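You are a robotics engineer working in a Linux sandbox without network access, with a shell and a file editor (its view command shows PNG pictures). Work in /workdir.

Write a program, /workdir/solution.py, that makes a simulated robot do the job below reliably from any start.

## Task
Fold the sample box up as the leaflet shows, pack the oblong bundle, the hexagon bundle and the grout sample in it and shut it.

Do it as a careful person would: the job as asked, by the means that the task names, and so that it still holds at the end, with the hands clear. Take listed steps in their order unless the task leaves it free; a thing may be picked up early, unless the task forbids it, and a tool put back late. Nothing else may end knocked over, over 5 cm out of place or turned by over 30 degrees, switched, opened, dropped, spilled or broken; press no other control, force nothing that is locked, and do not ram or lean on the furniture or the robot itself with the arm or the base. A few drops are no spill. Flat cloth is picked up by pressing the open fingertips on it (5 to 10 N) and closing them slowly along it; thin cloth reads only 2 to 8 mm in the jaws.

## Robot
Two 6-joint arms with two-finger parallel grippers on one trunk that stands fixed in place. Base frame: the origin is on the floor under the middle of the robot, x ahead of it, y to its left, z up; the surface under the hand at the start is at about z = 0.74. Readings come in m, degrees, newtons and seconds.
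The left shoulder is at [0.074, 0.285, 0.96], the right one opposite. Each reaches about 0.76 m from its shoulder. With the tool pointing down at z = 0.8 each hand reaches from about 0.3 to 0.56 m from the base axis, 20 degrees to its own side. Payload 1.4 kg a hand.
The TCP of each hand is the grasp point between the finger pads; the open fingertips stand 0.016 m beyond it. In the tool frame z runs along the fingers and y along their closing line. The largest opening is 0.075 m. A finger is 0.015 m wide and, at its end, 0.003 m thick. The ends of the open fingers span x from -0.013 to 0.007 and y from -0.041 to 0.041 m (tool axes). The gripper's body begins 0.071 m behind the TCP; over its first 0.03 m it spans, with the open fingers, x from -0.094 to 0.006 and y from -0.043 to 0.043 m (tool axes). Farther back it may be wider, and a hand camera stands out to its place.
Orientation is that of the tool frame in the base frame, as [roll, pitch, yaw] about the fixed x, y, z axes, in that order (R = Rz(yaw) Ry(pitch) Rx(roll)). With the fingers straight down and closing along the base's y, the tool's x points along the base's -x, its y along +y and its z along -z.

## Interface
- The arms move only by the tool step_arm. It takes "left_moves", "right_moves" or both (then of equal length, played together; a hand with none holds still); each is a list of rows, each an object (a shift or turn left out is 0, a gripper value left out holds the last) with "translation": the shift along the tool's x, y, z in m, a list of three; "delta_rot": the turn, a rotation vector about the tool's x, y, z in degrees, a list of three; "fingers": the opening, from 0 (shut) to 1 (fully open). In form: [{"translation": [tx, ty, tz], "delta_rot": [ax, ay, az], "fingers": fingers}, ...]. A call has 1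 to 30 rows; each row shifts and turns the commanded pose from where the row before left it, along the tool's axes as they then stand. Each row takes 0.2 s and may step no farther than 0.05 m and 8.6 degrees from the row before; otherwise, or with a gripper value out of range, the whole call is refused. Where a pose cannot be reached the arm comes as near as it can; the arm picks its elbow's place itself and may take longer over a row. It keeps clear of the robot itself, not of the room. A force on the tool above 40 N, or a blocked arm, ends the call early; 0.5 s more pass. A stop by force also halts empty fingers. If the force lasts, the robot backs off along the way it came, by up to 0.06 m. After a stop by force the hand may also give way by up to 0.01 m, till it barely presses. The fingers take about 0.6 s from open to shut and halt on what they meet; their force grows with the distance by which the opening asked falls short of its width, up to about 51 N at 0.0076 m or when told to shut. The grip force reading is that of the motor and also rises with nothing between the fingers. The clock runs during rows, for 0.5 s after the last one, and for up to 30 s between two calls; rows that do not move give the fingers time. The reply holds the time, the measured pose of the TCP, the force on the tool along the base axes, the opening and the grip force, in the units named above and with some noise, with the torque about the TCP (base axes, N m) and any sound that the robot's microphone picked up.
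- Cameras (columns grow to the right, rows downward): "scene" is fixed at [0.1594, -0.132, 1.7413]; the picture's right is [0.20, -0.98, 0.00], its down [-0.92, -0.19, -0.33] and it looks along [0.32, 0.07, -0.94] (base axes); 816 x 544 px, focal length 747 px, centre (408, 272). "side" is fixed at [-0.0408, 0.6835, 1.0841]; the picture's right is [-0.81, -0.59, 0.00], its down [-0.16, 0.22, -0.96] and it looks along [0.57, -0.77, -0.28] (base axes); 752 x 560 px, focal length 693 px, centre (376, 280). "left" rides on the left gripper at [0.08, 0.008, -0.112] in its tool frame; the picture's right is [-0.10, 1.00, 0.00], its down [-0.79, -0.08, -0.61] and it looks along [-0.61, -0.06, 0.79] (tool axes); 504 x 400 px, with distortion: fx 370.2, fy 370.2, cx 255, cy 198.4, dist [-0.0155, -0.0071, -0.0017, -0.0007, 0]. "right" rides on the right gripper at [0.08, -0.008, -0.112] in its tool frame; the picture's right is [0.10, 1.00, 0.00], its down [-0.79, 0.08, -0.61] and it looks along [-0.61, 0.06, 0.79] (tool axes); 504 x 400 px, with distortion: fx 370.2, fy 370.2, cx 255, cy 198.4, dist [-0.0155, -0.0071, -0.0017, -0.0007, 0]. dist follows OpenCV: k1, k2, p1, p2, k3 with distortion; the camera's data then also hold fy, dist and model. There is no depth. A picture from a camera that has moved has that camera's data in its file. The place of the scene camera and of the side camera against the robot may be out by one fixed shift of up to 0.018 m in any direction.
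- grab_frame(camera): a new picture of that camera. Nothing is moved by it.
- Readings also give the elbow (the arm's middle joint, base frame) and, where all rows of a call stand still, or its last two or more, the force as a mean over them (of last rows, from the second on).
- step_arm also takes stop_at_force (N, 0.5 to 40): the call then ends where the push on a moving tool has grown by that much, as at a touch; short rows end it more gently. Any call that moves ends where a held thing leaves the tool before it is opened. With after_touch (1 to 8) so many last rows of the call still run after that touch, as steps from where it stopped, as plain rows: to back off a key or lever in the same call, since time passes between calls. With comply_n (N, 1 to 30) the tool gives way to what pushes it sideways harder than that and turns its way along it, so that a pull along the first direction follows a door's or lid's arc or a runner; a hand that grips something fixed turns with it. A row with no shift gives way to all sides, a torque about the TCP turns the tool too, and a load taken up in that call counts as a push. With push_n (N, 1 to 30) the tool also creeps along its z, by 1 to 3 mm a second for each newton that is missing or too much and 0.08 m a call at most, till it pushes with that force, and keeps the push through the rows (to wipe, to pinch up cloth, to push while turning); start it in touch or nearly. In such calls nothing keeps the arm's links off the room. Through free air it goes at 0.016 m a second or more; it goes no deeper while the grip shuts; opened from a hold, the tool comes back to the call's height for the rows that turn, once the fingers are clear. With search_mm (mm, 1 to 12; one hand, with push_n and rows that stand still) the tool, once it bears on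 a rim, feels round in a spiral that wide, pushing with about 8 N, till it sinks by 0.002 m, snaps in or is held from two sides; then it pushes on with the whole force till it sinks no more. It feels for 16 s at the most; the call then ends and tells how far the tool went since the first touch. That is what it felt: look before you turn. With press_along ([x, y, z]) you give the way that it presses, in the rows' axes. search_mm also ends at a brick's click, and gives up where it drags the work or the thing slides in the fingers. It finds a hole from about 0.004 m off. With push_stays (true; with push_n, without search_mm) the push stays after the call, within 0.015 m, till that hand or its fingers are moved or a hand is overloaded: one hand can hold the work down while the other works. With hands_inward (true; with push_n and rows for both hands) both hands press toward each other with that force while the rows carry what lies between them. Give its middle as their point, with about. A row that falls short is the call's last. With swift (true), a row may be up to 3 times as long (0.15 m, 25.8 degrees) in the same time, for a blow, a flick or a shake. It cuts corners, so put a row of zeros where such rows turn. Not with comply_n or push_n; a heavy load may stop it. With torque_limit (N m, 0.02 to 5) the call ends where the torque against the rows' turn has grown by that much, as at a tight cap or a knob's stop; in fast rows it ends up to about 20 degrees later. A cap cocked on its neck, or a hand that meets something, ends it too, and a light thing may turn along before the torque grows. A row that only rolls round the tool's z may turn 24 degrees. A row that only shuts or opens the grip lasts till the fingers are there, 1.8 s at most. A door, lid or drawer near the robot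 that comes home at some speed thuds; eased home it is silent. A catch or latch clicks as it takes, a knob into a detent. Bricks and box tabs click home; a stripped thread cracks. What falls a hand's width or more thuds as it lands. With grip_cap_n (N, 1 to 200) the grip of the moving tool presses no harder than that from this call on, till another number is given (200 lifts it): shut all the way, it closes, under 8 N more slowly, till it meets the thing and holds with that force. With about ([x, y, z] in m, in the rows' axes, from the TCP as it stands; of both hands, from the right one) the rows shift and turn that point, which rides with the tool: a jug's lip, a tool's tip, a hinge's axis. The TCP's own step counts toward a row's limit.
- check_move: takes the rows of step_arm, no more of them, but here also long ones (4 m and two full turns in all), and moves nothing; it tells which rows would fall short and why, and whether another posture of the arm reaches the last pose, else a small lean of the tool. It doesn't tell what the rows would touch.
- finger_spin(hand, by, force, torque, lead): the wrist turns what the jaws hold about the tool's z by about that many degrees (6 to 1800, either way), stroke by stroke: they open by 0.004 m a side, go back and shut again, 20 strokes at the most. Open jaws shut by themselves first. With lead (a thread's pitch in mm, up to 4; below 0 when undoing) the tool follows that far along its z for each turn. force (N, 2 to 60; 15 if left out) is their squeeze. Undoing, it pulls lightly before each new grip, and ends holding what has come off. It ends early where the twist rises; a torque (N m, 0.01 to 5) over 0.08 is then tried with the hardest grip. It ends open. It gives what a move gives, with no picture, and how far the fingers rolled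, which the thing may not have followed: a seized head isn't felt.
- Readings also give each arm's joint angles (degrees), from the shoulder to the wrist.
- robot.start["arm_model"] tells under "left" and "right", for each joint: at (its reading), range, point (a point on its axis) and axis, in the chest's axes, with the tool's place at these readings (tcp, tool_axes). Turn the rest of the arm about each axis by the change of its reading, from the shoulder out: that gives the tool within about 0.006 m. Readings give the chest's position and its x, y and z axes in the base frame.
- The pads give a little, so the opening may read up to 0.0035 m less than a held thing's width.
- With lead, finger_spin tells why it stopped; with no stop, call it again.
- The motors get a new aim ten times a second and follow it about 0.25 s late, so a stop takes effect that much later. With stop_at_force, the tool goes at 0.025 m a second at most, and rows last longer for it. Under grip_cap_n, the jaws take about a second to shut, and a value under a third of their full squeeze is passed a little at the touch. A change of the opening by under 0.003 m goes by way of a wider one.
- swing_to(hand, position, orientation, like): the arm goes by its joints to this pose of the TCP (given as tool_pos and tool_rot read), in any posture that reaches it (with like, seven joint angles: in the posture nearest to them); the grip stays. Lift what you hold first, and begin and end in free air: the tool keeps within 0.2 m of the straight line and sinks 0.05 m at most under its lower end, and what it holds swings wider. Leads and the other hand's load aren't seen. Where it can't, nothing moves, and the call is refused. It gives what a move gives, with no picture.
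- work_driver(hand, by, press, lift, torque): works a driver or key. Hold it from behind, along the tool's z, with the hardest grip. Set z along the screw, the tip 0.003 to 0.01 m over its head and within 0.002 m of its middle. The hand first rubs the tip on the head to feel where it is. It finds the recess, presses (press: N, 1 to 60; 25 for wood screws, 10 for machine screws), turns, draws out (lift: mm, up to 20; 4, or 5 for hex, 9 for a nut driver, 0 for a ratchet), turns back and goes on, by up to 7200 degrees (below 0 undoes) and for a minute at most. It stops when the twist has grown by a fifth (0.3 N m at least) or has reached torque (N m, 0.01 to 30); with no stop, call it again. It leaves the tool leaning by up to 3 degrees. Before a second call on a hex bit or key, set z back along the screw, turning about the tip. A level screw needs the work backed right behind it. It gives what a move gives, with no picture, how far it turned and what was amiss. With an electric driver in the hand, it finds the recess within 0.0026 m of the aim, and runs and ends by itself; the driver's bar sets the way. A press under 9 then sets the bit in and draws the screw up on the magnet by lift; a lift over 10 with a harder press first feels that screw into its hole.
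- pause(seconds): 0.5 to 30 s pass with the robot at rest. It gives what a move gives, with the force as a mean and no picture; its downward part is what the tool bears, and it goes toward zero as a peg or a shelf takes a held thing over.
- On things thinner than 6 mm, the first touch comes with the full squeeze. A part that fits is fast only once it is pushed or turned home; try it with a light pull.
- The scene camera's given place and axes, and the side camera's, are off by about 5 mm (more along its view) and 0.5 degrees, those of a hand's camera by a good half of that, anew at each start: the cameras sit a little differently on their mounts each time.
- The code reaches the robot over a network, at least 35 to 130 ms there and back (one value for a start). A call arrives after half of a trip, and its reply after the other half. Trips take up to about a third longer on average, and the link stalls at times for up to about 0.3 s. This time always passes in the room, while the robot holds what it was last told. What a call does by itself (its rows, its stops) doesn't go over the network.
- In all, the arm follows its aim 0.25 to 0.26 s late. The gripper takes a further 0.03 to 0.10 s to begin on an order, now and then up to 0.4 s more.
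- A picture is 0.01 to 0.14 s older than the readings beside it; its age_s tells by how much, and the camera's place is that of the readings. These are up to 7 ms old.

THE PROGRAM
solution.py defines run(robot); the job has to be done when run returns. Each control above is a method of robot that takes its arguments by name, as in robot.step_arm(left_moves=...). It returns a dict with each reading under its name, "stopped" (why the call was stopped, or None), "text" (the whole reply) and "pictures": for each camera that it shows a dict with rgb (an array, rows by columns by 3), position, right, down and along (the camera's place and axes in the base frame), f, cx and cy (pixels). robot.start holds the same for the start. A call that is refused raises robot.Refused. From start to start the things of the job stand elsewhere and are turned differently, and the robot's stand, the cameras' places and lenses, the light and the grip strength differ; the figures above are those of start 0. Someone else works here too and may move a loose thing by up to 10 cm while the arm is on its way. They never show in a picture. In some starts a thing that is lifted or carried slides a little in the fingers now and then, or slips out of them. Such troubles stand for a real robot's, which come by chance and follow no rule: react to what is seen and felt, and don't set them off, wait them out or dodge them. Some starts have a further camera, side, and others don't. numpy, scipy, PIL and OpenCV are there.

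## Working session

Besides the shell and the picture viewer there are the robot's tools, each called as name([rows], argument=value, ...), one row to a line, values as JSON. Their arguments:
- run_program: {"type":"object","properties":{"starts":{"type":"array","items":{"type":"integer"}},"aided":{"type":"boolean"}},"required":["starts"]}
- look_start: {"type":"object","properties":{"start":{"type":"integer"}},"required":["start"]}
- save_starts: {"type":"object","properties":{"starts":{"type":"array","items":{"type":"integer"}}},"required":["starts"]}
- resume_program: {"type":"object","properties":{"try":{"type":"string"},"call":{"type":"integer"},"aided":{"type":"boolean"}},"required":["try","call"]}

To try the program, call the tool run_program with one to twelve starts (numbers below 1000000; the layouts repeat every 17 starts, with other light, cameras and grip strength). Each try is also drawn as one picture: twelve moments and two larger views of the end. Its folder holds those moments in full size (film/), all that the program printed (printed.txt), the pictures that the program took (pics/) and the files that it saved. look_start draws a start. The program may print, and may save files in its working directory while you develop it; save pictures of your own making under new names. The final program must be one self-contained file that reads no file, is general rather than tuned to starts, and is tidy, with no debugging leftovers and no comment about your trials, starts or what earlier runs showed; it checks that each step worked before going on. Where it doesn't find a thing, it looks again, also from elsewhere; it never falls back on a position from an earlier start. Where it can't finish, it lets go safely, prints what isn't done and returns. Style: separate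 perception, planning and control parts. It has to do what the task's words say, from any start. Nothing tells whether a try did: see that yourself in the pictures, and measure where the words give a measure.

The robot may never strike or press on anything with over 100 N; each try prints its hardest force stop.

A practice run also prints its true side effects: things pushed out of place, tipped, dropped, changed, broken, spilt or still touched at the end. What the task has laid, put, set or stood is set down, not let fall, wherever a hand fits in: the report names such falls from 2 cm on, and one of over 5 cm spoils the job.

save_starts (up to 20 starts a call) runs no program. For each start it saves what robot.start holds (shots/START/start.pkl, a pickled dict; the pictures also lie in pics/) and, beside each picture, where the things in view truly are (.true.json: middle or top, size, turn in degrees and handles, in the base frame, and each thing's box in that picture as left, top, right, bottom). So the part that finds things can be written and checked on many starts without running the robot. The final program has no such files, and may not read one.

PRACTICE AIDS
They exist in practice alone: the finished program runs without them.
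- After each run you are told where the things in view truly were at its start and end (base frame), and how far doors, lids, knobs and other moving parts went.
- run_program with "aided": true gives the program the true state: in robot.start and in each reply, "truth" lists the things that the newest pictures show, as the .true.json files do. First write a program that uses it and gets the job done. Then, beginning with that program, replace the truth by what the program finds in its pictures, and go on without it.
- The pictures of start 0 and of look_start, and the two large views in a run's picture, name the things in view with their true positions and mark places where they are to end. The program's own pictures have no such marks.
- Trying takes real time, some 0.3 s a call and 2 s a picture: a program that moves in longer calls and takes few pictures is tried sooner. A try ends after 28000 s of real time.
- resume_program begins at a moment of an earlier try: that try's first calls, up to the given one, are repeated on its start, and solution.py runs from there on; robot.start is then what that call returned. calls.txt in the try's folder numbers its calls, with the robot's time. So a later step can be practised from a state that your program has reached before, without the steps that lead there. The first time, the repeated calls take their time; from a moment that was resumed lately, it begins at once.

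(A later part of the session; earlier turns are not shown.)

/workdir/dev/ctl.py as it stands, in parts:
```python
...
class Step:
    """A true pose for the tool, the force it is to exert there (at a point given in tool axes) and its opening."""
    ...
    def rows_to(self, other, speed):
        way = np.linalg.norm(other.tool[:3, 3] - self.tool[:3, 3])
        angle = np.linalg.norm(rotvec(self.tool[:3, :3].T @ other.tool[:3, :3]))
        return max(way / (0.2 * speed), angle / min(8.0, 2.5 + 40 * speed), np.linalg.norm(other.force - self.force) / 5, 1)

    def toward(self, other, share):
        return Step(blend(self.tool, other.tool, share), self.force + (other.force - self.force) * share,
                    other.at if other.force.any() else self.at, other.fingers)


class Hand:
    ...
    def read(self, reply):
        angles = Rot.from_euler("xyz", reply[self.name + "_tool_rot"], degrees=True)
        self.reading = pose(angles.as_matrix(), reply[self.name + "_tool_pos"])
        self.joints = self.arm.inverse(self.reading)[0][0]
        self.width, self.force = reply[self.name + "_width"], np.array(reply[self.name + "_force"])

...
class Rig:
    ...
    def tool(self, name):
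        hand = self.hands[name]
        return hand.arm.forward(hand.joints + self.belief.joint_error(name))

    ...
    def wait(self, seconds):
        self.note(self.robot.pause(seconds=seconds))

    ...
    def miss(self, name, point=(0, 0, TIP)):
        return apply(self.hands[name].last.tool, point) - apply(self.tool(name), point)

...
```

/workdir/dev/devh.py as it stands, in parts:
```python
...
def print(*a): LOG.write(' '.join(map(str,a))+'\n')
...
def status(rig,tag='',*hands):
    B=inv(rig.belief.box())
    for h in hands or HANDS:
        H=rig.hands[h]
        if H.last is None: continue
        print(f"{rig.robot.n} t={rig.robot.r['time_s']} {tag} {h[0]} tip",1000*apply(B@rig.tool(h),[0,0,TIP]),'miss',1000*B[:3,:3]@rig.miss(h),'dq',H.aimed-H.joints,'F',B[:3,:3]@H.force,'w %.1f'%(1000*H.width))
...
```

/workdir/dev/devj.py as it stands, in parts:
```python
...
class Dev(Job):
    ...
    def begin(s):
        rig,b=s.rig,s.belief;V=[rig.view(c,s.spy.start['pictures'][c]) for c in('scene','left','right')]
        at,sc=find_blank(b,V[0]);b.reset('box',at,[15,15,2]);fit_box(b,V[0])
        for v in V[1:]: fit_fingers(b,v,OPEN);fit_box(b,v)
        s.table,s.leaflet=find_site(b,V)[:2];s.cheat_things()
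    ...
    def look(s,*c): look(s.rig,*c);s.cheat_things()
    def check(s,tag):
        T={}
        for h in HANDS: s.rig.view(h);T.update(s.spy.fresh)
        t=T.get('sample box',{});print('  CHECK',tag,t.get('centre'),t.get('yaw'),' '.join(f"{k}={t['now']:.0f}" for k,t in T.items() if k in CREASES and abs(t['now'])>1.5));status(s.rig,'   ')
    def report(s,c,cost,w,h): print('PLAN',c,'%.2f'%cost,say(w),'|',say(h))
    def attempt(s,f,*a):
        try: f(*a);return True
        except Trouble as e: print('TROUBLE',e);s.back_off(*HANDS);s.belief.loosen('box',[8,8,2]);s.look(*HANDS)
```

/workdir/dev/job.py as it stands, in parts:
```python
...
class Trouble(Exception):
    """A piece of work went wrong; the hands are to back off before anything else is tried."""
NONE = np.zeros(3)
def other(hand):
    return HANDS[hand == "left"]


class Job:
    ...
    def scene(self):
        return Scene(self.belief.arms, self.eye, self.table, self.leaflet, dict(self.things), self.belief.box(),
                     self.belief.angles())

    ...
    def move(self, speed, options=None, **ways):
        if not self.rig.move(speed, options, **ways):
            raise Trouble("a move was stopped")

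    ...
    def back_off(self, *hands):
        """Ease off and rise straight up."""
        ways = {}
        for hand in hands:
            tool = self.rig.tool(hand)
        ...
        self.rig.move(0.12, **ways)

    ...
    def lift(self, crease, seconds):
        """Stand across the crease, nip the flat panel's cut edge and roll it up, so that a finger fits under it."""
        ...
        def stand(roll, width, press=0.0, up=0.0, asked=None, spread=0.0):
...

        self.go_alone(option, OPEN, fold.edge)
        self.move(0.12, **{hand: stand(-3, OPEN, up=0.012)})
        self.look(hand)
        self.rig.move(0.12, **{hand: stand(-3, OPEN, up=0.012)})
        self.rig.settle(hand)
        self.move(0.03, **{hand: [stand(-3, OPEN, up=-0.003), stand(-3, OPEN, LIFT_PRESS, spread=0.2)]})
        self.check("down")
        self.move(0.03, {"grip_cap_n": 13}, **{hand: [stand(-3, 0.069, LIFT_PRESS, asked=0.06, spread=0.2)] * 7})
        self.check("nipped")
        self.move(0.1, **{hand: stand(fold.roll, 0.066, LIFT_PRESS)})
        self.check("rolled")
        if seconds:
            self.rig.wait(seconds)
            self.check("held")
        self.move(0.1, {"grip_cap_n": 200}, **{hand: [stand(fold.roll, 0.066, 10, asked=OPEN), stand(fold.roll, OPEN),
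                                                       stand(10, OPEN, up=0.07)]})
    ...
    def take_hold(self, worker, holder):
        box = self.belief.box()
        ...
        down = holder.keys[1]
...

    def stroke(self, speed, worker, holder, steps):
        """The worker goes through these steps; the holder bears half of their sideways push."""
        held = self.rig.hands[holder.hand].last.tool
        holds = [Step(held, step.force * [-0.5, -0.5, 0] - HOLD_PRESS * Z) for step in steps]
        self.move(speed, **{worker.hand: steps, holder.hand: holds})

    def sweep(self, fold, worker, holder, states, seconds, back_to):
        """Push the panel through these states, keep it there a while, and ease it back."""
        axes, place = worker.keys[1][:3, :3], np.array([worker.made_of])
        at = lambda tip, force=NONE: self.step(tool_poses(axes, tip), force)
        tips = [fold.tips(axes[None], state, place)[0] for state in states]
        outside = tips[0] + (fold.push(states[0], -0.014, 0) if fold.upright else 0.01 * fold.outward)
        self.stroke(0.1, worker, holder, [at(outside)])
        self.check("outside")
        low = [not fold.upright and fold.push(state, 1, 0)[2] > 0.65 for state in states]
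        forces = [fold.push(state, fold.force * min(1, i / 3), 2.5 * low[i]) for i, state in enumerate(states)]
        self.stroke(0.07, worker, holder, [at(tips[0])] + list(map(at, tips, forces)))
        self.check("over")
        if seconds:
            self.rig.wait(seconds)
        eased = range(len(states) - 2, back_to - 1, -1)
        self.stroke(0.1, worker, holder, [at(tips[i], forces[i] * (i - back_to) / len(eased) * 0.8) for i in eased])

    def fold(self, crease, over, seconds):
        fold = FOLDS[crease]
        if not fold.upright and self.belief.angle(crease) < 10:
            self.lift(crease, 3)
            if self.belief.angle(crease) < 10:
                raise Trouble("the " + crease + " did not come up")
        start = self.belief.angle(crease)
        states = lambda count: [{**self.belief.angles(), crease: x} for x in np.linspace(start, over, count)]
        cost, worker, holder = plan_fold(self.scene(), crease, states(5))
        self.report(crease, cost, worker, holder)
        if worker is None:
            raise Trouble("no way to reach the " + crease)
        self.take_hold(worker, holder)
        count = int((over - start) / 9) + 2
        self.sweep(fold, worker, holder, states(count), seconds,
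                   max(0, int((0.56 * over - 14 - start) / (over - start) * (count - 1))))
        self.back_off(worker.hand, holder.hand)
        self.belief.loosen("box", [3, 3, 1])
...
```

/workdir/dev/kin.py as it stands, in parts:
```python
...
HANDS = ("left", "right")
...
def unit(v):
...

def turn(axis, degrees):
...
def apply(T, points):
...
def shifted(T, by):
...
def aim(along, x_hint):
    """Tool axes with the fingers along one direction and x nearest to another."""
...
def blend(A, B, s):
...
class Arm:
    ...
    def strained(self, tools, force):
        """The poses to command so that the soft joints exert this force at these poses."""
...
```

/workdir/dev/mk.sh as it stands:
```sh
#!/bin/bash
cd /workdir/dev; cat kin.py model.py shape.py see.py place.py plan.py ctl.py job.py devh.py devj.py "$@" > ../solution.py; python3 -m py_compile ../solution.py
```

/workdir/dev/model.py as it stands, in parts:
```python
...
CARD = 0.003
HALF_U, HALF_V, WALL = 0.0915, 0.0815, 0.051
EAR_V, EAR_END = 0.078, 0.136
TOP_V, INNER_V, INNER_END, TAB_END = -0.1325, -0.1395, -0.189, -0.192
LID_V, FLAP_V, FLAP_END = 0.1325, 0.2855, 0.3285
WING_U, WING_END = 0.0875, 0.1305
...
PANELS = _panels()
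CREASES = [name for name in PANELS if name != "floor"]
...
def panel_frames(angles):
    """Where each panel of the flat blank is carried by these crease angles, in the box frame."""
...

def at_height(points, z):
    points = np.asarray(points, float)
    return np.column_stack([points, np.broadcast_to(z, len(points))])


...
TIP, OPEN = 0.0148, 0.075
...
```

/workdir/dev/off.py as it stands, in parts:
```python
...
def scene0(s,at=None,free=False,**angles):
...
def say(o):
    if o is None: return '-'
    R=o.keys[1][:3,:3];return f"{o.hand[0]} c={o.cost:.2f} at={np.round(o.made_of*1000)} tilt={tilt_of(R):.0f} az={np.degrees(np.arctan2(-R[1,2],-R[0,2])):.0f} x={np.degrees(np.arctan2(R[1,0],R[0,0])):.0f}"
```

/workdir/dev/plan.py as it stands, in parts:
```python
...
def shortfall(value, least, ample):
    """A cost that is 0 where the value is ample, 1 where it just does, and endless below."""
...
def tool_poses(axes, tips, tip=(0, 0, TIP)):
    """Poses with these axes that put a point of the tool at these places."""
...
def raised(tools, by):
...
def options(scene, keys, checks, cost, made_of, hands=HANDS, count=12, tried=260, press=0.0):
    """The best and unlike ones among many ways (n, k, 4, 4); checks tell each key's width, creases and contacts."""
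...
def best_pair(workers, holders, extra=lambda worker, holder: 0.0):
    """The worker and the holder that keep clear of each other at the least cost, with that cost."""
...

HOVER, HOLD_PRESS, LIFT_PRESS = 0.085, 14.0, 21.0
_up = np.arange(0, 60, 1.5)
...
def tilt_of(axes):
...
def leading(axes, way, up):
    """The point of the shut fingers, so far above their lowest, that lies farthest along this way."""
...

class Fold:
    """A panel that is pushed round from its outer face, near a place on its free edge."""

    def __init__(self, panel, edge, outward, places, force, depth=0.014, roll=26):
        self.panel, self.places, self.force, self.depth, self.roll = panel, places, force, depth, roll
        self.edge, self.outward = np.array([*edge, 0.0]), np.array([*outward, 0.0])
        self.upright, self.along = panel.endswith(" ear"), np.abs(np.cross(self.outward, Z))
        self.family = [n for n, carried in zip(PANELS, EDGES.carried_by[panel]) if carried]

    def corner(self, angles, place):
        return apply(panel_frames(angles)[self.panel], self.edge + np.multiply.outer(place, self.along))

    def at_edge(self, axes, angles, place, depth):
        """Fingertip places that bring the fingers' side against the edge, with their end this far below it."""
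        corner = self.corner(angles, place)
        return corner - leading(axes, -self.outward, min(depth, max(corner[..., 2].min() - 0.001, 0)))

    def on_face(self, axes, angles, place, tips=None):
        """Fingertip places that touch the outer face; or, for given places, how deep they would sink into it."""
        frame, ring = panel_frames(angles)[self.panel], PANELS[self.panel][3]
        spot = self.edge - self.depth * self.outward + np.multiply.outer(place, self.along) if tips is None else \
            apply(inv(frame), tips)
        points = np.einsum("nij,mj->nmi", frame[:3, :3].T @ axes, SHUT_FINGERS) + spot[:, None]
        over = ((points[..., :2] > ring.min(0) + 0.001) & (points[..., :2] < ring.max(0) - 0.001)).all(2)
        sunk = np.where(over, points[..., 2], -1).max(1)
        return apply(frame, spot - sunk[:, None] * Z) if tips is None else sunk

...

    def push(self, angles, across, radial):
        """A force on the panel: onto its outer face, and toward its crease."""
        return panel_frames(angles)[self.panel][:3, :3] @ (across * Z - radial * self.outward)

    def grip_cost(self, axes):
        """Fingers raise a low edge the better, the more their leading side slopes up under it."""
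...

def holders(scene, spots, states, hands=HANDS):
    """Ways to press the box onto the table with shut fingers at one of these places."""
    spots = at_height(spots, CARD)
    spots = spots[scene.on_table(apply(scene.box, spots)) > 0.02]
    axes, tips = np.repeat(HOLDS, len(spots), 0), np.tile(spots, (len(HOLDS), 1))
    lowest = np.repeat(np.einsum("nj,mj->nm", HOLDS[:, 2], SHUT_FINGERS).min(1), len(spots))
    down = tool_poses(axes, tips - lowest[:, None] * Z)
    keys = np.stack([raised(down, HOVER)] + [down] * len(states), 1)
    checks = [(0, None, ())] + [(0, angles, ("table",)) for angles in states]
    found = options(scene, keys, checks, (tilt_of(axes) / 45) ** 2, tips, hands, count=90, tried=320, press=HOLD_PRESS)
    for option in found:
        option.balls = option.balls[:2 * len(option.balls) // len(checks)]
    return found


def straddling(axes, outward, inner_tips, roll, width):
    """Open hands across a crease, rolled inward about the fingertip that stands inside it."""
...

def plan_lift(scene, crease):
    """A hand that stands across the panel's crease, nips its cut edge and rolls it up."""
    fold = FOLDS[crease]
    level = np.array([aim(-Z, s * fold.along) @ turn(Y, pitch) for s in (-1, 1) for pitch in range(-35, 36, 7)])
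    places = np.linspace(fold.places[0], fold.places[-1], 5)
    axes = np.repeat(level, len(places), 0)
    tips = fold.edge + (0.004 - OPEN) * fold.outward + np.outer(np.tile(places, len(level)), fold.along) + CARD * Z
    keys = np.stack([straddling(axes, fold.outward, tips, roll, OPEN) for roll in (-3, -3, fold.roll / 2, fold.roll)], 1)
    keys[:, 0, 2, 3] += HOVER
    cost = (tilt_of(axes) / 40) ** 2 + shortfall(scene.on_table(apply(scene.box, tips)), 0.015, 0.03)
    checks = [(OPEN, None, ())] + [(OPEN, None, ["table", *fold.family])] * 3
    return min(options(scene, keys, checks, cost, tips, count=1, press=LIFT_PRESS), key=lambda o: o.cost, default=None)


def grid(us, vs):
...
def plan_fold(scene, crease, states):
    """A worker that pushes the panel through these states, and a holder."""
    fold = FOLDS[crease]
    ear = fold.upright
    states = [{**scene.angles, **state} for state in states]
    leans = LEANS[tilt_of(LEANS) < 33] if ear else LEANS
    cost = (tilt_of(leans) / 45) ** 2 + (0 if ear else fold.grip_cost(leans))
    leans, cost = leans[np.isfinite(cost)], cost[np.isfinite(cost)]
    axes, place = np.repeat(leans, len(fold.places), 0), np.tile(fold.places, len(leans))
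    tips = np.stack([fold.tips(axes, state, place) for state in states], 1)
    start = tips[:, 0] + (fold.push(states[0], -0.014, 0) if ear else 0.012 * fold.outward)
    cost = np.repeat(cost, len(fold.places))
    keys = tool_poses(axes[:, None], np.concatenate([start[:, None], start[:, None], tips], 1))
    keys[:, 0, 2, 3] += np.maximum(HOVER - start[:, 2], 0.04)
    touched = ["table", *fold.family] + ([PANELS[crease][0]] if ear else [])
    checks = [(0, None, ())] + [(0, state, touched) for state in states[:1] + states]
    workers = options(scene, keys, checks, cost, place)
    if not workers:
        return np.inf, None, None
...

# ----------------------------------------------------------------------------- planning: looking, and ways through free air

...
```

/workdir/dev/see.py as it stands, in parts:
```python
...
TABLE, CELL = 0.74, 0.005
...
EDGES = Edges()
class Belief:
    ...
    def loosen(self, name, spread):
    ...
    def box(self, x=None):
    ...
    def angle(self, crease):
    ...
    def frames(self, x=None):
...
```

```bash
cd /workdir/dev; python3 - <<'E'
s=open('plan.py').read()
i=s.index('class Fold:');j=s.index('    def corner(')
s=s[:i]+'''class Fold:
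    """A panel that is pushed round from its outer face, near a place on its free edge."""

    def __init__(self, crease, panel, edge, outward, places, depth=0.014, roll=29):
        self.crease, self.panel, self.places, self.depth, self.roll = crease, panel, places, depth, roll
        self.edge, self.outward = np.array([*edge, 0.0]), np.array([*outward, 0.0])
        self.upright, self.along = panel.endswith(" ear"), np.abs(np.cross(self.outward, Z))
        self.family = [n for n, carried in zip(PANELS, EDGES.carried_by[crease]) if carried]

'''+s[j:]
i=s.index('    def push(self, angles');j=s.index('def holders(')
s=s[:i]+'''    def normal(self, angles):
        return panel_frames(angles)[self.panel][:3, 2]

    def ramp(self, axes):
        """By how many degrees the fingers' leading side slopes up under a low edge."""
        low, high = (leading(axes, -self.outward, up) for up in (0.006, 0.02))
        return np.degrees(np.arctan2((high - low) @ self.outward, 0.014))

    def push(self, angles, rest, ramp):
        """The force that holds the panel at these angles, no steeper than friction on the fingers allows."""
        way, steepest = self.normal(angles), np.radians(ramp + 20)
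        if not self.upright and way[2] > np.sin(steepest):
            way = np.sin(steepest) * Z - np.cos(steepest) * self.outward
        frames, (_, point, axis, _) = panel_frames(angles), PANELS[self.crease]
        arm = apply(frames[self.panel], self.edge - self.depth / 2 * self.outward) - apply(frames[self.crease], [*point, 0])
        lever = np.cross(arm, way) @ frames[self.crease][:3, :3] @ axis
        return way * crease_moment(self.crease, angles[self.crease], rest) / max(lever, 0.02)


FOLDS = {"flap": Fold("flap", "flap", (0, FLAP_END), (0, 1), (-0.045, 0, 0.045)),
         "front": Fold("front", "inner", (0, INNER_END), (0, -1), (-0.015, 0.015), 0.018, 34),
         "back": Fold("back", "lid", (0, FLAP_V + CARD / 2), (0, 1), (-0.05, 0, 0.05), 0.03)}
for _side, _s in (("near", -1), ("far", 1)):
    FOLDS[_side] = Fold(_side, _side, (_s * (HALF_U + WALL), 0), (_s, 0), (-0.055, 0, 0.055))
    _name = _side + " wing"
    FOLDS[_name] = Fold(_name, _name, (_s * WING_END, 0), (_s, 0), (0.2, 0.225, 0.248), 0.012)
    for _name, _t in ((_side + " front ear", -1), (_side + " back ear", 1)):
        FOLDS[_name] = Fold(_name, _name, (0, _t * EAR_END), (0, _t), (_s * 0.118,), 0.018)


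'''+s[j:]
s=s.replace("(0 if ear else fold.grip_cost(leans))","(0 if ear else shortfall(fold.ramp(leans), -12, 14))")
s=s.replace("(fold.push(states[0], -0.014, 0) if ear else 0.012 * fold.outward)","(-0.014 * fold.normal(states[0]) if ear else 0.012 * fold.outward)")
s=s.replace("LIFT_PRESS = 0.085, 14.0, 21.0","LIFT_PRESS = 0.085, 15.0, 23.0")
s=s.replace('''def plan_lift(scene, crease):
    """A hand that stands across the panel's crease, nips its cut edge and rolls it up."""
    fold = FOLDS[crease]
    level = np.array([aim(-Z, s * fold.along) @ turn(Y, pitch) for s in (-1, 1) for pitch in range(-35, 36, 7)])
''','''def across(along):
    """Tool axes that close across a level crease, leaning along it by various angles."""
    return np.array([aim(-Z, s * along) @ turn(Y, pitch) for s in (-1, 1) for pitch in range(-35, 36, 7)])


def plan_lift(scene, crease):
    """A hand that stands across the panel's crease, nips its cut edge and rolls it up."""
    fold = FOLDS[crease]
    level = across(fold.along)
''')
s=s.replace('''# ----------------------------------------------------------------------------- planning: looking''','''def roll_stations(level, place, start):
    """Stations (poses, opening, force, creases) that raise the front wall and tuck the inner wall down behind it."""
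    fold, stations = FOLDS["front"], []
    leaning = turn(np.cross(fold.outward, Z), -20) @ level
    first = tuple(start[name] for name in ("front", "top", "inner"))
    rising = [first] + [np.maximum(first, a) for a in ((10, 14, 8), (22, 17, 11), (36, 20, 14), (50, 23, 17), (62, 26, 20),
                                                      (72, 31, 27), (80, 38, 36)) if a[0] > first[0] + 4]
    for angles in rising:
        state = {**start, **dict(zip(("front", "top", "inner"), angles))}
        tools = tool_poses(leaning, fold.tips(leaning, state, place))
        stations.append((tools, 0.0, fold.push(state, first[0], 11), state))
    for bend, lean, slack, down in ((38, 20, 0.045, 2.5), (45, 20, 0.03, 4), (52, 20, 0.008, 4.5), (58, 17, 0, 5), (66, 10, 0, 5),
                                    (74, 4, 0, 5), (82, 0, 0, 4), (90, 0, 0, 3)):
        state = {**start, "front": min(90, bend + 43), "top": bend, "inner": bend}
        tips = apply(panel_frames(state)["inner"], [0, INNER_V - 0.032, 0] + np.outer(place, X))
        width = (tips[0, 1] + HALF_V + CARD / 2) / np.cos(np.radians(lean)) + slack
        stations.append((straddling(level, fold.outward, tips, -lean, width), width, np.array([0, 1.5, -down]), state))
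    return stations


def plan_roll(scene):
    """A worker that rolls the front wall, and a holder."""
    fold = FOLDS["front"]
    level, places = across(fold.along), (-0.03, 0, 0.03)
    level, place = np.repeat(level, len(places), 0), np.tile(places, len(level))
    stations = roll_stations(level, place, scene.angles)
    stations = [stations[i] for i in (0, 0, -11, -9, -7, -4, -1)]
    keys = np.stack([tools for tools, *_ in stations], 1)
    keys[:, :2, 1, 3] -= 0.012
    keys[:, 0, 2, 3] += HOVER
    checks = [(0, None, ())] + [(width, state, ["table", *fold.family]) for _, width, _, state in stations[1:]]
    workers = options(scene, keys, checks, (tilt_of(level) / 45) ** 2, list(zip(level, place)))
    spots = grid((-0.04, -0.02, 0, 0.02, 0.04), (0.02, 0.045, 0.07))
    held = holders(scene, spots, [stations[1][3], stations[4][3]], {HANDS[worker.hand == "left"] for worker in workers})
    return best_pair(workers, held, lambda worker, holder: float(shortfall(-abs(holder.made_of[0] - worker.made_of[1]), -0.08, -0.02)))


# ----------------------------------------------------------------------------- planning: looking''')
open('plan.py','w').write(s)
s=open('model.py').read()
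s=s.replace('''def at_height(''','''def crease_moment(crease, angle, rest):
    """What it takes (N m) to hold a crease at this angle: it springs at first, then gives."""
    _, _, axis, ring = PANELS[crease]
    return 0.03 * np.ptp(ring @ axis[:2]) * np.clip(angle - rest, 0, 0.44 * angle + 7)


def at_height(''')
open('model.py','w').write(s)

s=open('job.py').read()
s=s.replace('''{"grip_cap_n": 13}, **{hand: [stand(-3, 0.069, LIFT_PRESS, asked=0.06, spread=0.2)] * 7})''','''{"grip_cap_n": 12}, **{hand: [stand(-3, 0.069, LIFT_PRESS, asked=0.048, spread=0.2)] * 6})''')
s=s[:s.index('    def stroke(')]+'''    def stroke(self, speed, worker, holder, steps):
        """The worker goes through these steps; the holder bears half of their sideways push."""
        held = self.rig.hands[holder.hand].last.tool
        holds = [Step(held, step.force * [-0.55, -0.55, 0] - HOLD_PRESS * Z) for step in steps]
        self.move(speed, **{worker.hand: steps, holder.hand: holds})

    def drive(self, worker, holder, steps, stride=0.012, most=13.0):
        """Work along the steps stride by stride, adding to their force wherever the hand falls behind."""
        hand, arm = worker.hand, self.belief.arms[worker.hand]
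        points = np.array([apply(step.tool, step.at) for step in steps])
        moves = np.diff(points, axis=0)
        way = np.r_[0, np.cumsum(np.linalg.norm(moves, axis=1) + 1e-5)]
        goal, lag, extra = 0.0, 0.0, 0.0
        for _ in range(int(2.5 * way[-1] / stride) + 6):
            before, goal = goal, min(max(goal + stride - max(lag, 0), goal), way[-1])
            i = min(np.searchsorted(way, goal, "right") - 1, len(moves) - 1)
            step = steps[i].toward(steps[i + 1], (goal - way[i]) / (way[i + 1] - way[i]))
            push, ahead = unit(steps[i + 1].force + 1e-9), unit(moves[i] + 1e-9)
            step.force = step.force + extra * push
            if np.linalg.norm(step.force) > most:
                raise Trouble("the card does not give")
            self.stroke(0.06, worker, holder, [step])
            lag = self.rig.miss(hand, step.at) @ ahead
            self.trace(goal, way[-1], lag, step, hand)
            if before == way[-1] and lag < 0.002:
                break
            give = (arm.strained(step.tool[None], push)[0, :3, 3] - step.tool[:3, 3]) @ push
            extra = max(extra + 0.6 * lag / max(give, 0.0015), -np.linalg.norm(steps[i + 1].force))
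        return step

    def come_beside(self, worker, holder, first, away):
        """Bring the worker down a little away from its first step, gently where the table is near."""
        outside = shifted(first.tool, self.belief.box()[:3, :3] @ away)
        self.stroke(0.12, worker, holder, [Step(raised(outside, 0.014))])
        self.stroke(0.03, worker, holder, [Step(outside)])
        self.check("outside")
        self.stroke(0.05, worker, holder, [first])

    def sweep(self, fold, worker, holder, states, seconds, back_to):
        """Push the panel through these states, keep it there a while, and ease it back."""
        axes, place, rest = worker.keys[1][None, :3, :3], np.array([worker.made_of]), states[0][fold.crease]
        steps = [self.step(tool_poses(axes, fold.tips(axes, state, place))[0], fold.push(state, rest, fold.ramp(axes)[0]))
                 for state in states]
        self.come_beside(worker, holder, steps[0], -0.014 * fold.normal(states[0]) if fold.upright else 0.01 * fold.outward)
        last = self.drive(worker, holder, steps, 0.018 if fold.upright else 0.012)
        self.check("over")
        if seconds:
            self.rig.wait(seconds)
        eased = range(len(states) - 2, back_to - 1, -1)
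        self.stroke(0.08, worker, holder, [Step(steps[i].tool, unit(steps[i].force + 1e-9) * np.linalg.norm(last.force) *
                                                0.8 * (i - back_to) / len(eased)) for i in eased])

    def let_go(self, worker, holder):
        self.back_off(worker.hand, holder.hand)
        self.belief.loosen("box", [3, 3, 1])
        self.look(worker.hand, holder.hand)

    def fold(self, crease, over, seconds):
        fold = FOLDS[crease]
        if not fold.upright and self.belief.angle(crease) < 12:
            self.lift(crease, 3)
            if self.belief.angle(crease) < 12:
                raise Trouble("the " + crease + " did not come up")
        start = self.belief.angle(crease)
        states = lambda count: [{**self.belief.angles(), crease: x} for x in np.linspace(start, over, count)]
        cost, worker, holder = plan_fold(self.scene(), crease, states(5))
        self.report(crease, cost, worker, holder)
        if worker is None:
            raise Trouble("no way to reach the " + crease)
        self.take_hold(worker, holder)
        count = int((over - start) / 9) + 2
        self.sweep(fold, worker, holder, states(count), seconds,
                   max(0, int((0.56 * over - 14 - start) / (over - start) * (count - 1))))
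        self.let_go(worker, holder)

    def roll_front(self):
        """Raise the front wall over the ears, and nip the inner wall down against it till its tabs click."""
        if FOLDS["front"].corner(self.belief.angles(), 0.0)[2] < 0.012:
            self.lift("front", 5)
        cost, worker, holder = plan_roll(self.scene())
        self.report("roll", cost, worker, holder)
        if worker is None:
            raise Trouble("no way to reach the front wall")
        self.take_hold(worker, holder)
        level, place = worker.made_of
        lead = np.sign(level[1, 1])
        steps = [self.step(tools[0], force, width, (0, lead * width / 2, TIP))
                 for tools, width, force, _ in roll_stations(level[None], np.array([place]), self.belief.angles())]
        self.come_beside(worker, holder, steps[0], -0.012 * Y)
        self.drive(worker, holder, steps[:-8], 0.018)
        self.check("raised")
        self.stroke(0.08, worker, holder, [steps[-8]])
        self.check("opened")
        for k in range(-8, -1):
            self.drive(worker, holder, [steps[k], steps[k + 1]], 0.012)
            self.check("tuck")
        last = self.rig.hands[worker.hand].last
        self.stroke(0.08, worker, holder, [Step(last.tool, last.force, last.at, 0.0)] * 3)
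        self.check("squeezed")
        self.stroke(0.08, worker, holder, [Step(last.tool, NONE, last.at, 0.4)] * 3)
        self.check("open")
        self.let_go(worker, holder)
'''
open('job.py','w').write(s)
s=open('ctl.py').read()
s=s.replace('''        return Step(blend(self.tool, other.tool, share), self.force + (other.force - self.force) * share,
                    other.at if other.force.any() else self.at, other.fingers)''','''        mix = lambda a, b: a + (b - a) * share
        fingers = other.fingers if None in (self.fingers, other.fingers) else mix(self.fingers, other.fingers)
        return Step(blend(self.tool, other.tool, share), mix(self.force, other.force), mix(self.at, other.at), fingers)''')
s=s.replace('''        return max(way / (0.2 * speed), angle''','''        way = max(way, 0 if None in (self.fingers, other.fingers) else abs(self.fingers - other.fingers) * OPEN / 2)
        return max(way / (0.2 * speed), angle''')
open('ctl.py','w').write(s)
s=open('devj.py').read()
s=s.replace("    def report(","    def trace(s,goal,end,lag,step,h): R=s.belief.box()[:3,:3].T;print(f'      {s.spy.n} {goal*1000:.0f}/{end*1000:.0f} lag {lag*1000:.1f} FF',R@step.force,'miss',1000*R@s.rig.miss(h,step.at),'F',R@s.rig.hands[h].force,'hold',1000*R@s.rig.miss(other(h)),'w %.1f'%(1000*s.rig.hands[h].width))\n    def report(")
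s=s.replace("at={np.round(o.made_of*1000)}","at={np.round(np.array(o.made_of[1] if isinstance(o.made_of,tuple) else o.made_of)*1000)}")
s=s.replace("if k in CREASES and abs(t['now'])>1.5));status(s.rig,'   ')","if k in CREASES and abs(t['now'])>1.5),*(f'{h[0]}: w={1000*s.rig.hands[h].width:.1f} miss={1000*s.belief.box()[:3,:3].T@s.rig.miss(h)} Fz={s.rig.hands[h].force[2]}' for h in HANDS if s.rig.hands[h].last and s.rig.tool(h)[2,3]<TABLE+.1))")
open('devj.py','w').write(s)
s=open('off.py').read()
s=s.replace("at={np.round(o.made_of*1000)}","at={np.round(np.array(o.made_of[1] if isinstance(o.made_of,tuple) else o.made_of)*1000)}")
open('off.py','w').write(s)
E
cat > t3.py <<'E'
exec(open('/workdir/dev/off.py').read())
import time
A=dict(near=75,far=75,near_front_ear=86,far_front_ear=86,near_back_ear=86,far_back_ear=86,top=11,inner=4,front=0)
for s in range(17):
    sc=scene0(s,**A);t=time.time();cost,w,h=plan_roll(sc);print(s,round(cost,2),say(w),say(h),round(time.time()-t,1))
for T,wd,F,st in roll_stations(across(X)[[5]],np.array([0.]),sc.angles): print(1000*apply(T[0],[0,wd/2,TIP]),1000*apply(T[0],[0,-wd/2,TIP]),round(wd*1000),F,[st[k] for k in('front','top','inner')])
for a in (14,20,30,45,60,90,120,145): print(a,FOLDS['near'].push({'near':a},14,7),FOLDS['far wing'].push({'far wing':a},14,7),FOLDS['near front ear'].push({'near':80,'near front ear':a},0,7))
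E
python3 t3.py
```

```text
0 inf - - 0.2
1 1.73 r c=1.27 at=0.0 tilt=29 az=-138 x=173 l c=0.46 at=[ 0. 70.  3.] tilt=24 az=120 x=-150 0.9
2 1.33 r c=0.74 at=0.0 tilt=24 az=-126 x=175 l c=0.58 at=[ 0. 70.  3.] tilt=24 az=150 x=-175 0.6
3 1.58 r c=0.95 at=0.0 tilt=34 az=-147 x=170 l c=0.59 at=[ 0. 70.  3.] tilt=12 az=150 x=-149 0.7
4 inf - - 0.2
5 inf - - 0.1
6 2.51 r c=1.69 at=0.0 tilt=34 az=-147 x=170 l c=0.82 at=[ 0. 70.  3.] tilt=24 az=90 x=-154 0.8
7 1.78 r c=0.95 at=0.0 tilt=34 az=-147 x=170 l c=0.82 at=[ 0. 70.  3.] tilt=24 az=90 x=-154 0.9
8 inf - - 0.2
9 inf - - 0.2
10 inf - - 0.2
11 inf - - 0.2
12 inf - - 0.2
13 inf - - 0.2
14 inf - - 0.2
15 inf - - 0.2
16 inf - - 0.2
[   0.  -185.3  -46.8] [   0.  -185.3  -46.8] 0 [0. 0. 0.] [0, 11, 4]
[   0.  -179.3    6.8] [   0.  -179.3    6.8] 0 [0.  0.6 0.4] [np.int64(10), np.int64(14), np.int64(8)]
[   6.9 -166.5   46.3] [   6.9 -166.5   46.3] 0 [0.  0.9 0.5] [np.int64(22), np.int64(17), np.int64(11)]
[   6.9 -144.3   67.6] [   6.9 -144.3   67.6] 0 [0.  1.3 0.5] [np.int64(36), np.int64(20), np.int64(14)]
[   0.  -120.    78.8] [   0.  -120.    78.8] 0 [ 0.   1.8 -0. ] [np.int64(50), np.int64(23), np.int64(17)]
[  0.  -99.1  84.5] [  0.  -99.1  84.5] 0 [ 0.   2.1 -0.7] [np.int64(62), np.int64(26), np.int64(20)]
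[  0.  -77.5  82.7] [  0.  -77.5  82.7] 0 [ 0.   2.2 -1.8] [np.int64(72), np.int64(31), np.int64(27)]
[  0.  -59.5  73.3] [  0.  -59.5  73.3] 0 [ 0.   1.6 -3.4] [np.int64(80), np.int64(38), np.int64(36)]
[  0.  -57.2  71.9] [   0.  -125.3   47.1] 72 [ 0.   1.5 -2.5] [81, 38, 38]
[  0.  -46.6  60.2] [   0.  -111.2   36.7] 69 [ 0.   1.5 -4. ] [88, 45, 45]
[  0.  -44.6  50.5] [  0.  -90.5  33.8] 49 [ 0.   1.5 -4.5] [90, 52, 52]
[  0.  -46.1  43.5] [  0.  -83.   32.3] 39 [ 0.   1.5 -5. ] [90, 58, 58]
[  0.  -50.3  35. ] [  0.  -83.   29.3] 33 [ 0.   1.5 -5. ] [90, 66, 66]
[  0.  -56.5  28.1] [  0.  -83.   26.2] 27 [ 0.   1.5 -5. ] [90, 74, 74]
[  0.  -64.3  23.1] [  0.  -83.   23.1] 19 [ 0.   1.5 -4. ] [90, 82, 82]
[  0.  -73.   20.5] [  0.  -83.   20.5] 10 [ 0.   1.5 -3. ] [90, 90, 90]
14 [0. 0. 0.] [-0.  0.  0.] [0.4 0.1 0.1]
20 [0.8 0.  0.4] [-0.8  0.   0.4] [0.4 0.2 0.1]
30 [1.8 0.  0.9] [-1.9  0.   1. ] [0.5 0.3 0.1]
45 [2.7 0.  1.4] [-2.9  0.   1.5] [0.5 0.5 0.1]
60 [3.2 0.  1.6] [-3.4  0.   1.7] [0.5 0.8 0.1]
90 [5. 0. 0.] [-5.3  0.   0. ] [0.  1.3 0. ]
120 [ 5.5  0.  -3.2] [-5.9  0.  -3.4] [-0.8  1.5 -0.1]
145 [ 4.3  0.  -6.2] [-4.6  0.  -6.6] [-1.6  1.2 -0.3]
```

```bash
cd /workdir/dev; python3 - <<'E'
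s=open('plan.py').read()
s=s.replace('''        sunk = np.where(over, points[..., 2], -1).max(1)
''','''        over &= (points - self.edge) @ self.outward < -0.001
        sunk = np.where(over, points[..., 2], -1).max(1)
''')
s=s.replace("level, places = across(fold.along), (-0.03, 0, 0.03)","level, places = across(fold.along), (-0.02, 0, 0.02)")
open('plan.py','w').write(s)
E
python3 t3.py | head -27
cat > e12.py <<'E'
def run(robot):
    j=Dev(robot);j.begin()
    for c,over,t in (('near',145,8),('far',145,8)):
        j.attempt(j.fold,c,over,t) or j.attempt(j.fold,c,over,t)
    for c in ('near front ear','far front ear','near back ear','far back ear'):
        if j.belief.angle(c.split()[0])>60: j.attempt(j.fold,c,150,2)
    print('BEFORE ROLL',j.spy.n)
    if min(j.belief.angle(c) for c in('near front ear','far front ear'))>70: j.attempt(j.roll_front)
E
./mk.sh e12.py
```

```text
0 0.78 r c=0.19 at=-20.0 tilt=21 az=-110 x=178 l c=0.59 at=[ 0. 70.  3.] tilt=12 az=150 x=-149 0.6
1 1.0 r c=0.54 at=20.0 tilt=34 az=-147 x=170 l c=0.46 at=[ 0. 70.  3.] tilt=24 az=120 x=-150 0.9
2 0.88 r c=0.29 at=-20.0 tilt=24 az=-126 x=175 l c=0.58 at=[ 0. 70.  3.] tilt=24 az=150 x=-175 0.7
3 0.93 r c=0.29 at=-20.0 tilt=24 az=-126 x=175 l c=0.59 at=[ 0. 70.  3.] tilt=12 az=150 x=-149 0.7
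4 inf - - 0.2
5 inf - - 0.2
6 0.78 r c=0.11 at=-20.0 tilt=20 az=-90 x=180 l c=0.45 at=[ 0. 70.  3.] tilt=12 az=90 x=-121 0.8
7 1.17 r c=0.35 at=-20.0 tilt=24 az=-126 x=175 l c=0.82 at=[ 0. 70.  3.] tilt=24 az=90 x=-154 1.0
8 1.68 r c=1.09 at=-20.0 tilt=29 az=-138 x=173 l c=0.59 at=[ 0. 70.  3.] tilt=12 az=150 x=-149 0.8
9 0.71 r c=0.11 at=-20.0 tilt=20 az=-90 x=180 l c=0.59 at=[ 0. 70.  3.] tilt=12 az=150 x=-149 0.7
10 2.03 r c=0.97 at=0.0 tilt=29 az=-138 x=173 l c=0.59 at=[ 0. 70.  3.] tilt=12 az=150 x=-149 0.9
11 0.75 r c=0.15 at=-20.0 tilt=21 az=-110 x=178 l c=0.59 at=[ 0. 70.  3.] tilt=12 az=150 x=-149 0.7
12 1.92 r c=1.32 at=20.0 tilt=40 az=-154 x=167 l c=0.59 at=[ 0. 70.  3.] tilt=12 az=150 x=-149 0.8
13 0.73 r c=0.15 at=-20.0 tilt=21 az=-110 x=178 l c=0.58 at=[ 0. 70.  3.] tilt=24 az=150 x=-175 0.7
14 inf - - 0.2
15 0.57 r c=0.11 at=-20.0 tilt=20 az=-90 x=180 l c=0.46 at=[ 0. 70.  3.] tilt=24 az=120 x=-150 0.7
16 1.28 r c=0.57 at=20.0 tilt=34 az=-147 x=170 l c=0.33 at=[ 0. 45.  3.] tilt=0 az=-180 x=180 0.7
[   6.7 -187.7    3. ] [   6.7 -187.7    3. ] 0 [0. 0. 0.] [0, 11, 4]
[   6.9 -180.2   22.5] [   6.9 -180.2   22.5] 0 [0.  0.6 0.4] [np.int64(10), np.int64(14), np.int64(8)]
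[   6.9 -166.5   46.3] [   6.9 -166.5   46.3] 0 [0.  0.9 0.5] [np.int64(22), np.int64(17), np.int64(11)]
[   6.9 -144.3   67.6] [   6.9 -144.3   67.6] 0 [0.  1.3 0.5] [np.int64(36), np.int64(20), np.int64(14)]
[   0.  -120.    78.8] [   0.  -120.    78.8] 0 [ 0.   1.8 -0. ] [np.int64(50), np.int64(23), np.int64(17)]
[  0.  -99.1  84.5] [  0.  -99.1  84.5] 0 [ 0.   2.1 -0.7] [np.int64(62), np.int64(26), np.int64(20)]
[  0.  -77.5  82.7] [  0.  -77.5  82.7] 0 [ 0.   2.2 -1.8] [np.int64(72), np.int64(31), np.int64(27)]
[  0.  -59.5  73.3] [  0.  -59.5  73.3] 0 [ 0.   1.6 -3.4] [np.int64(80), np.int64(38), np.int64(36)]
[  0.  -57.2  71.9] [   0.  -125.3   47.1] 72 [ 0.   1.5 -2.5] [81, 38, 38]
[  0.  -46.6  60.2] [   0.  -111.2   36.7] 69 [ 0.   1.5 -4. ] [88, 45, 45]
```

run_program(starts=[0,8,11], aided=true)

```text
start 0: the program ran to its end; ended at 299 s after 210 calls; force stops 0; side effects: none; picture: runs/020_start0/film.png
truly, at the start (base frame, m): sample box middle [0.415, -0.011, 0.741], turned 27.0 degrees; oblong bundle middle [0.444, -0.365, 0.75], turned -12.0 degrees; sample box inside top [0.415, -0.009, 0.743], turned 27.0 degrees; hexagon bundle middle [0.358, -0.232, 0.75], turned 76.0 degrees; grout sample middle [0.57, -0.247, 0.755], turned -47.0 degrees; sample box left back ear middle [0.263, 0.033, 0.741], turned to 0.0 degrees (shut 90.0, open 0.0); sample box back wall middle [0.368, 0.085, 0.741], turned to -0.0 degrees (shut 90.0, open 0.0); sample box left lid wing middle [0.225, 0.132, 0.741], turned to 0.0 degrees (shut 90.0, open 0.0); sample box left side middle [0.311, -0.063, 0.741], turned to 0.0 degrees (shut 90.0, open 0.0); sample box lid middle [0.322, 0.177, 0.741], turned to -0.0 degrees (shut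 90.0, open 0.0); sample box left front ear middle [0.359, -0.159, 0.741], turned to -0.0 degrees (shut 90.0, open 0.0); sample box right back ear middle [0.472, 0.137, 0.741], turned to 0.0 degrees (shut 90.0, open 0.0); sample box lid flap middle [0.278, 0.264, 0.741], turned to 0.0 degrees (shut 90.0, open 0.0); sample box right lid wing middle [0.416, 0.227, 0.741], turned to 0.0 degrees (shut 90.0, open 0.0); sample box front wall middle [0.463, -0.107, 0.741], turned to -0.0 degrees (shut 90.0, open 0.0); sample box right side middle [0.52, 0.042, 0.741], turned to 0.0 degrees (shut 90.0, open 0.0)
truly, at the end (base frame, m): sample box middle [0.411, -0.014, 0.742], turned 24.0 degrees; oblong bundle middle [0.444, -0.365, 0.75], turned -12.0 degrees; sample box inside top [0.41, -0.012, 0.743], turned 24.0 degrees; hexagon bundle middle [0.358, -0.232, 0.75], turned 76.0 degrees; grout sample middle [0.57, -0.247, 0.755], turned -47.0 degrees; sample box right back ear middle [0.444, 0.086, 0.773], turned to 90.6 degrees (shut 90.0, open 0.0); sample box front wall middle [0.454, -0.112, 0.742], turned to -0.0 degrees (shut 90.0, open 0.0); sample box left front ear middle [0.381, -0.114, 0.772], turned to 86.9 degrees (shut 90.0, open 0.0); sample box wall top middle [0.466, -0.139, 0.742], turned to 0.5 degrees (shut 90.0, open 0.0); sample box inner wall middle [0.477, -0.165, 0.742], turned to 1.0 degrees (shut 90.0, open 0.0); sample box back wall middle [0.368, 0.084, 0.741], turned to 0.0 degrees (shut 90.0, open 0.0); sample box right front ear middle [0.543, -0.073, 0.766], turned to 1.4 degrees (shut 90.0, open 0.0); sample box right side middle [0.501, 0.026, 0.766], turned to 75.4 degrees (shut 90.0, open 0.0); sample box left back ear middle [0.316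, 0.031, 0.772], turned to 87.0 degrees (shut 90.0, open 0.0); sample box right lid wing middle [0.423, 0.224, 0.742], turned to 0.0 degrees (shut 90.0, open 0.0); sample box lid middle [0.327, 0.178, 0.741], turned to -0.0 degrees (shut 90.0, open 0.0)
truly, parts that move: sample box left back ear turns from 90 (shut) to 0 (open) degrees: 0 at the start, -16.1 to 155.5 on the way, 87 at the end; sample box back wall turns from 90 (shut) to 0 (open) degrees: -0 at the start, -1.8 to 1.6 on the way, 0 at the end; sample box left lid wing turns from 90 (shut) to 0 (open) degrees: 0 at the start, 0 to 0.1 on the way, 0.1 at the end; sample box left side turns from 90 (shut) to 0 (open) degrees: 0 at the start, 0 to 142 on the way, 79 at the end; sample box lid turns from 90 (shut) to 0 (open) degrees: -0 at the start, -0.5 to 0.1 on the way, -0 at the end; sample box left front ear turns from 90 (shut) to 0 (open) degrees: -0 at the start, -16.1 to 152.2 on the way, 86.9 at the end; sample box right back ear turns from 90 (shut) to 0 (open) degrees: 0 at the start, -7.8 to 158.4 on the way, 90.6 at the end; sample box lid flap turns from 90 (shut) to 0 (open) degrees: 0 at the start, 0 to 0 on the way, 0 at the end

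start 8: the program ran to its end; ended at 316 s after 237 calls; force stops 0; side effects: none; picture: runs/020_start8/film.png
truly, at the start (base frame, m): sample box middle [0.395, 0.108, 0.741], turned 39.0 degrees; oblong bundle middle [0.495, -0.144, 0.75], turned -123.0 degrees; sample box inside top [0.394, 0.11, 0.743], turned 39.0 degrees; hexagon bundle middle [0.321, -0.141, 0.75], turned 14.0 degrees; grout sample middle [0.515, -0.251, 0.755], turned -102.0 degrees; sample box left side middle [0.304, 0.035, 0.741], turned to 0.0 degrees (shut 90.0, open 0.0); sample box left back ear middle [0.237, 0.118, 0.741], turned to 0.0 degrees (shut 90.0, open 0.0); sample box back wall middle [0.328, 0.192, 0.741], turned to -0.0 degrees (shut 90.0, open 0.0); sample box left front ear middle [0.371, -0.049, 0.741], turned to -0.0 degrees (shut 90.0, open 0.0); sample box front wall middle [0.462, 0.024, 0.741], turned to -0.0 degrees (shut 90.0, open 0.0); sample box wall top middle [0.48, 0.002, 0.741], turned to -0.0 degrees (shut 90.0, open 0.0); sample box right side middle [0.487, 0.181, 0.741], turned to -0.0 degrees (shut 90.0, open 0.0); sample box left lid wing middle [0.179, 0.208, 0.741], turned to 0.0 degrees (shut 90.0, open 0.0); sample box inner wall middle [0.498, -0.02, 0.741], turned to -0.0 degrees (shut 90.0, open 0.0); sample box lid middle [0.264, 0.272, 0.741], turned to -0.0 degrees (shut 90.0, open 0.0); sample box right back ear middle [0.42, 0.265, 0.741], turned to 0.0 degrees (shut 90.0, open 0.0)
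truly, at the end (base frame, m): sample box middle [0.36, 0.109, 0.742], turned 57.0 degrees; oblong bundle middle [0.495, -0.144, 0.75], turned -123.0 degrees; sample box inside top [0.358, 0.109, 0.743], turned 57.0 degrees; hexagon bundle middle [0.321, -0.141, 0.75], turned 14.0 degrees; grout sample middle [0.515, -0.251, 0.755], turned -102.0 degrees; sample box left front ear middle [0.384, 0.007, 0.775], turned to 96.0 degrees (shut 90.0, open 0.0); sample box right back ear middle [0.321, 0.246, 0.767], turned to -0.9 degrees (shut 90.0, open 0.0); sample box right side middle [0.411, 0.188, 0.767], turned to 82.6 degrees (shut 90.0, open 0.0); sample box front wall middle [0.45, 0.051, 0.742], turned to -0.0 degrees (shut 90.0, open 0.0); sample box wall top middle [0.474, 0.035, 0.742], turned to 0.7 degrees (shut 90.0, open 0.0); sample box inner wall middle [0.498, 0.02, 0.742], turned to 1.2 degrees (shut 90.0, open 0.0); sample box left side middle [0.306, 0.024, 0.766], turned to 70.0 degrees (shut 90.0, open 0.0); sample box right front ear middle [0.5, 0.129, 0.767], turned to 3.2 degrees (shut 90.0, open 0.0); sample box back wall middle [0.269, 0.166, 0.742], turned to -0.0 degrees (shut 90.0, open 0.0); sample box right lid wing middle [0.238, 0.313, 0.742], turned to 0.0 degrees (shut 90.0, open 0.0); sample box lid middle [0.183, 0.221, 0.741], turned to -0.0 degrees (shut 90.0, open 0.0)
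truly, parts that move: sample box left side turns from 90 (shut) to 0 (open) degrees: 0 at the start, 0 to 145.6 on the way, 70 at the end; sample box left back ear turns from 90 (shut) to 0 (open) degrees: 0 at the start, -26 to 0 on the way, -11.5 at the end; sample box back wall turns from 90 (shut) to 0 (open) degrees: -0 at the start, -0.1 to 2.6 on the way, -0 at the end; sample box left front ear turns from 90 (shut) to 0 (open) degrees: -0 at the start, -26 to 172 on the way, 96 at the end; sample box front wall turns from 90 (shut) to 0 (open) degrees: -0 at the start, -9.4 to 0.2 on the way, -0 at the end; sample box wall top turns from 90 (shut) to 0 (open) degrees: -0 at the start, -0 to 3.3 on the way, 0.7 at the end; sample box right side turns from 90 (shut) to 0 (open) degrees: -0 at the start, -0 to 139.3 on the way, 82.6 at the end; sample box left lid wing turns from 90 (shut) to 0 (open) degrees: 0 at the start, 0 to 0 on the way, 0 at the end

start 11: the program ran to its end; ended at 194 s after 133 calls; force stops 0; side effects: none; picture: runs/020_start11/film.png
truly, at the start (base frame, m): sample box middle [0.436, 0.076, 0.741], turned 16.0 degrees; oblong bundle middle [0.489, -0.234, 0.75], turned -14.0 degrees; sample box inside top [0.435, 0.078, 0.743], turned 16.0 degrees; hexagon bundle middle [0.333, -0.143, 0.75], turned 58.0 degrees; grout sample middle [0.676, -0.193, 0.755], turned -45.0 degrees; sample box left side middle [0.323, 0.044, 0.741], turned to 0.0 degrees (shut 90.0, open 0.0); sample box left back ear middle [0.294, 0.147, 0.741], turned to 0.0 degrees (shut 90.0, open 0.0); sample box left front ear middle [0.353, -0.059, 0.741], turned to -0.0 degrees (shut 90.0, open 0.0); sample box back wall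 middle [0.406, 0.179, 0.741], turned to -0.0 degrees (shut 90.0, open 0.0); sample box inner wall middle [0.481, -0.082, 0.741], turned to -0.0 degrees (shut 90.0, open 0.0); sample box wall top middle [0.473, -0.055, 0.741], turned to -0.0 degrees (shut 90.0, open 0.0); sample box left lid wing middle [0.275, 0.251, 0.741], turned to 0.0 degrees (shut 90.0, open 0.0); sample box front wall middle [0.465, -0.027, 0.741], turned to -0.0 degrees (shut 90.0, open 0.0); sample box lid middle [0.379, 0.277, 0.741], turned to 0.0 degrees (shut 90.0, open 0.0); sample box right side middle [0.548, 0.108, 0.741], turned to 0.0 degrees (shut 90.0, open 0.0); sample box right back ear middle [0.519, 0.211, 0.741], turned to 0.0 degrees (shut 90.0, open 0.0)
truly, at the end (base frame, m): sample box middle [0.439, 0.076, 0.742], turned 16.0 degrees; oblong bundle middle [0.489, -0.234, 0.75], turned -14.0 degrees; sample box inside top [0.439, 0.078, 0.743], turned 16.0 degrees; hexagon bundle middle [0.333, -0.143, 0.75], turned 58.0 degrees; grout sample middle [0.676, -0.193, 0.755], turned -45.0 degrees; sample box left back ear middle [0.347, 0.133, 0.775], turned to 87.1 degrees (shut 90.0, open 0.0); sample box front wall middle [0.469, -0.027, 0.741], turned to 0.0 degrees (shut 90.0, open 0.0); sample box left front ear middle [0.392, -0.02, 0.775], turned to 87.2 degrees (shut 90.0, open 0.0); sample box wall top middle [0.477, -0.055, 0.742], turned to 0.4 degrees (shut 90.0, open 0.0); sample box inner wall middle [0.484, -0.082, 0.742], turned to 0.2 degrees (shut 90.0, open 0.0); sample box back wall middle [0.409, 0.179, 0.742], turned to -0.1 degrees (shut 90.0, open 0.0); sample box left side middle [0.343, 0.049, 0.766], turned to 71.3 degrees (shut 90.0, open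 0.0); sample box left lid wing middle [0.278, 0.251, 0.742], turned to 0.0 degrees (shut 90.0, open 0.0); sample box right front ear middle [0.581, 0.005, 0.742], turned to 1.3 degrees (shut 90.0, open 0.0); sample box lid middle [0.381, 0.277, 0.741], turned to 0.1 degrees (shut 90.0, open 0.0); sample box right side middle [0.552, 0.109, 0.742], turned to 0.1 degrees (shut 90.0, open 0.0)
truly, parts that move: sample box left side turns from 90 (shut) to 0 (open) degrees: 0 at the start, 0 to 140 on the way, 71.3 at the end; sample box left back ear turns from 90 (shut) to 0 (open) degrees: 0 at the start, -11.1 to 152.9 on the way, 87.1 at the end; sample box left front ear turns from 90 (shut) to 0 (open) degrees: -0 at the start, -11.1 to 157.7 on the way, 87.2 at the end; sample box back wall turns from 90 (shut) to 0 (open) degrees: -0 at the start, -1.6 to 2.3 on the way, -0.1 at the end; sample box inner wall turns from 90 (shut) to 0 (open) degrees: -0 at the start, -0 to 0.2 on the way, 0.2 at the end; sample box wall top turns from 90 (shut) to 0 (open) degrees: -0 at the start, -0 to 0.4 on the way, 0.4 at the end; sample box left lid wing turns from 90 (shut) to 0 (open) degrees: 0 at the start, 0 to 0 on the way, 0 at the end; sample box front wall turns from 90 (shut) to 0 (open) degrees: -0 at the start, -5.7 to 1.9 on the way, 0 at the end
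```

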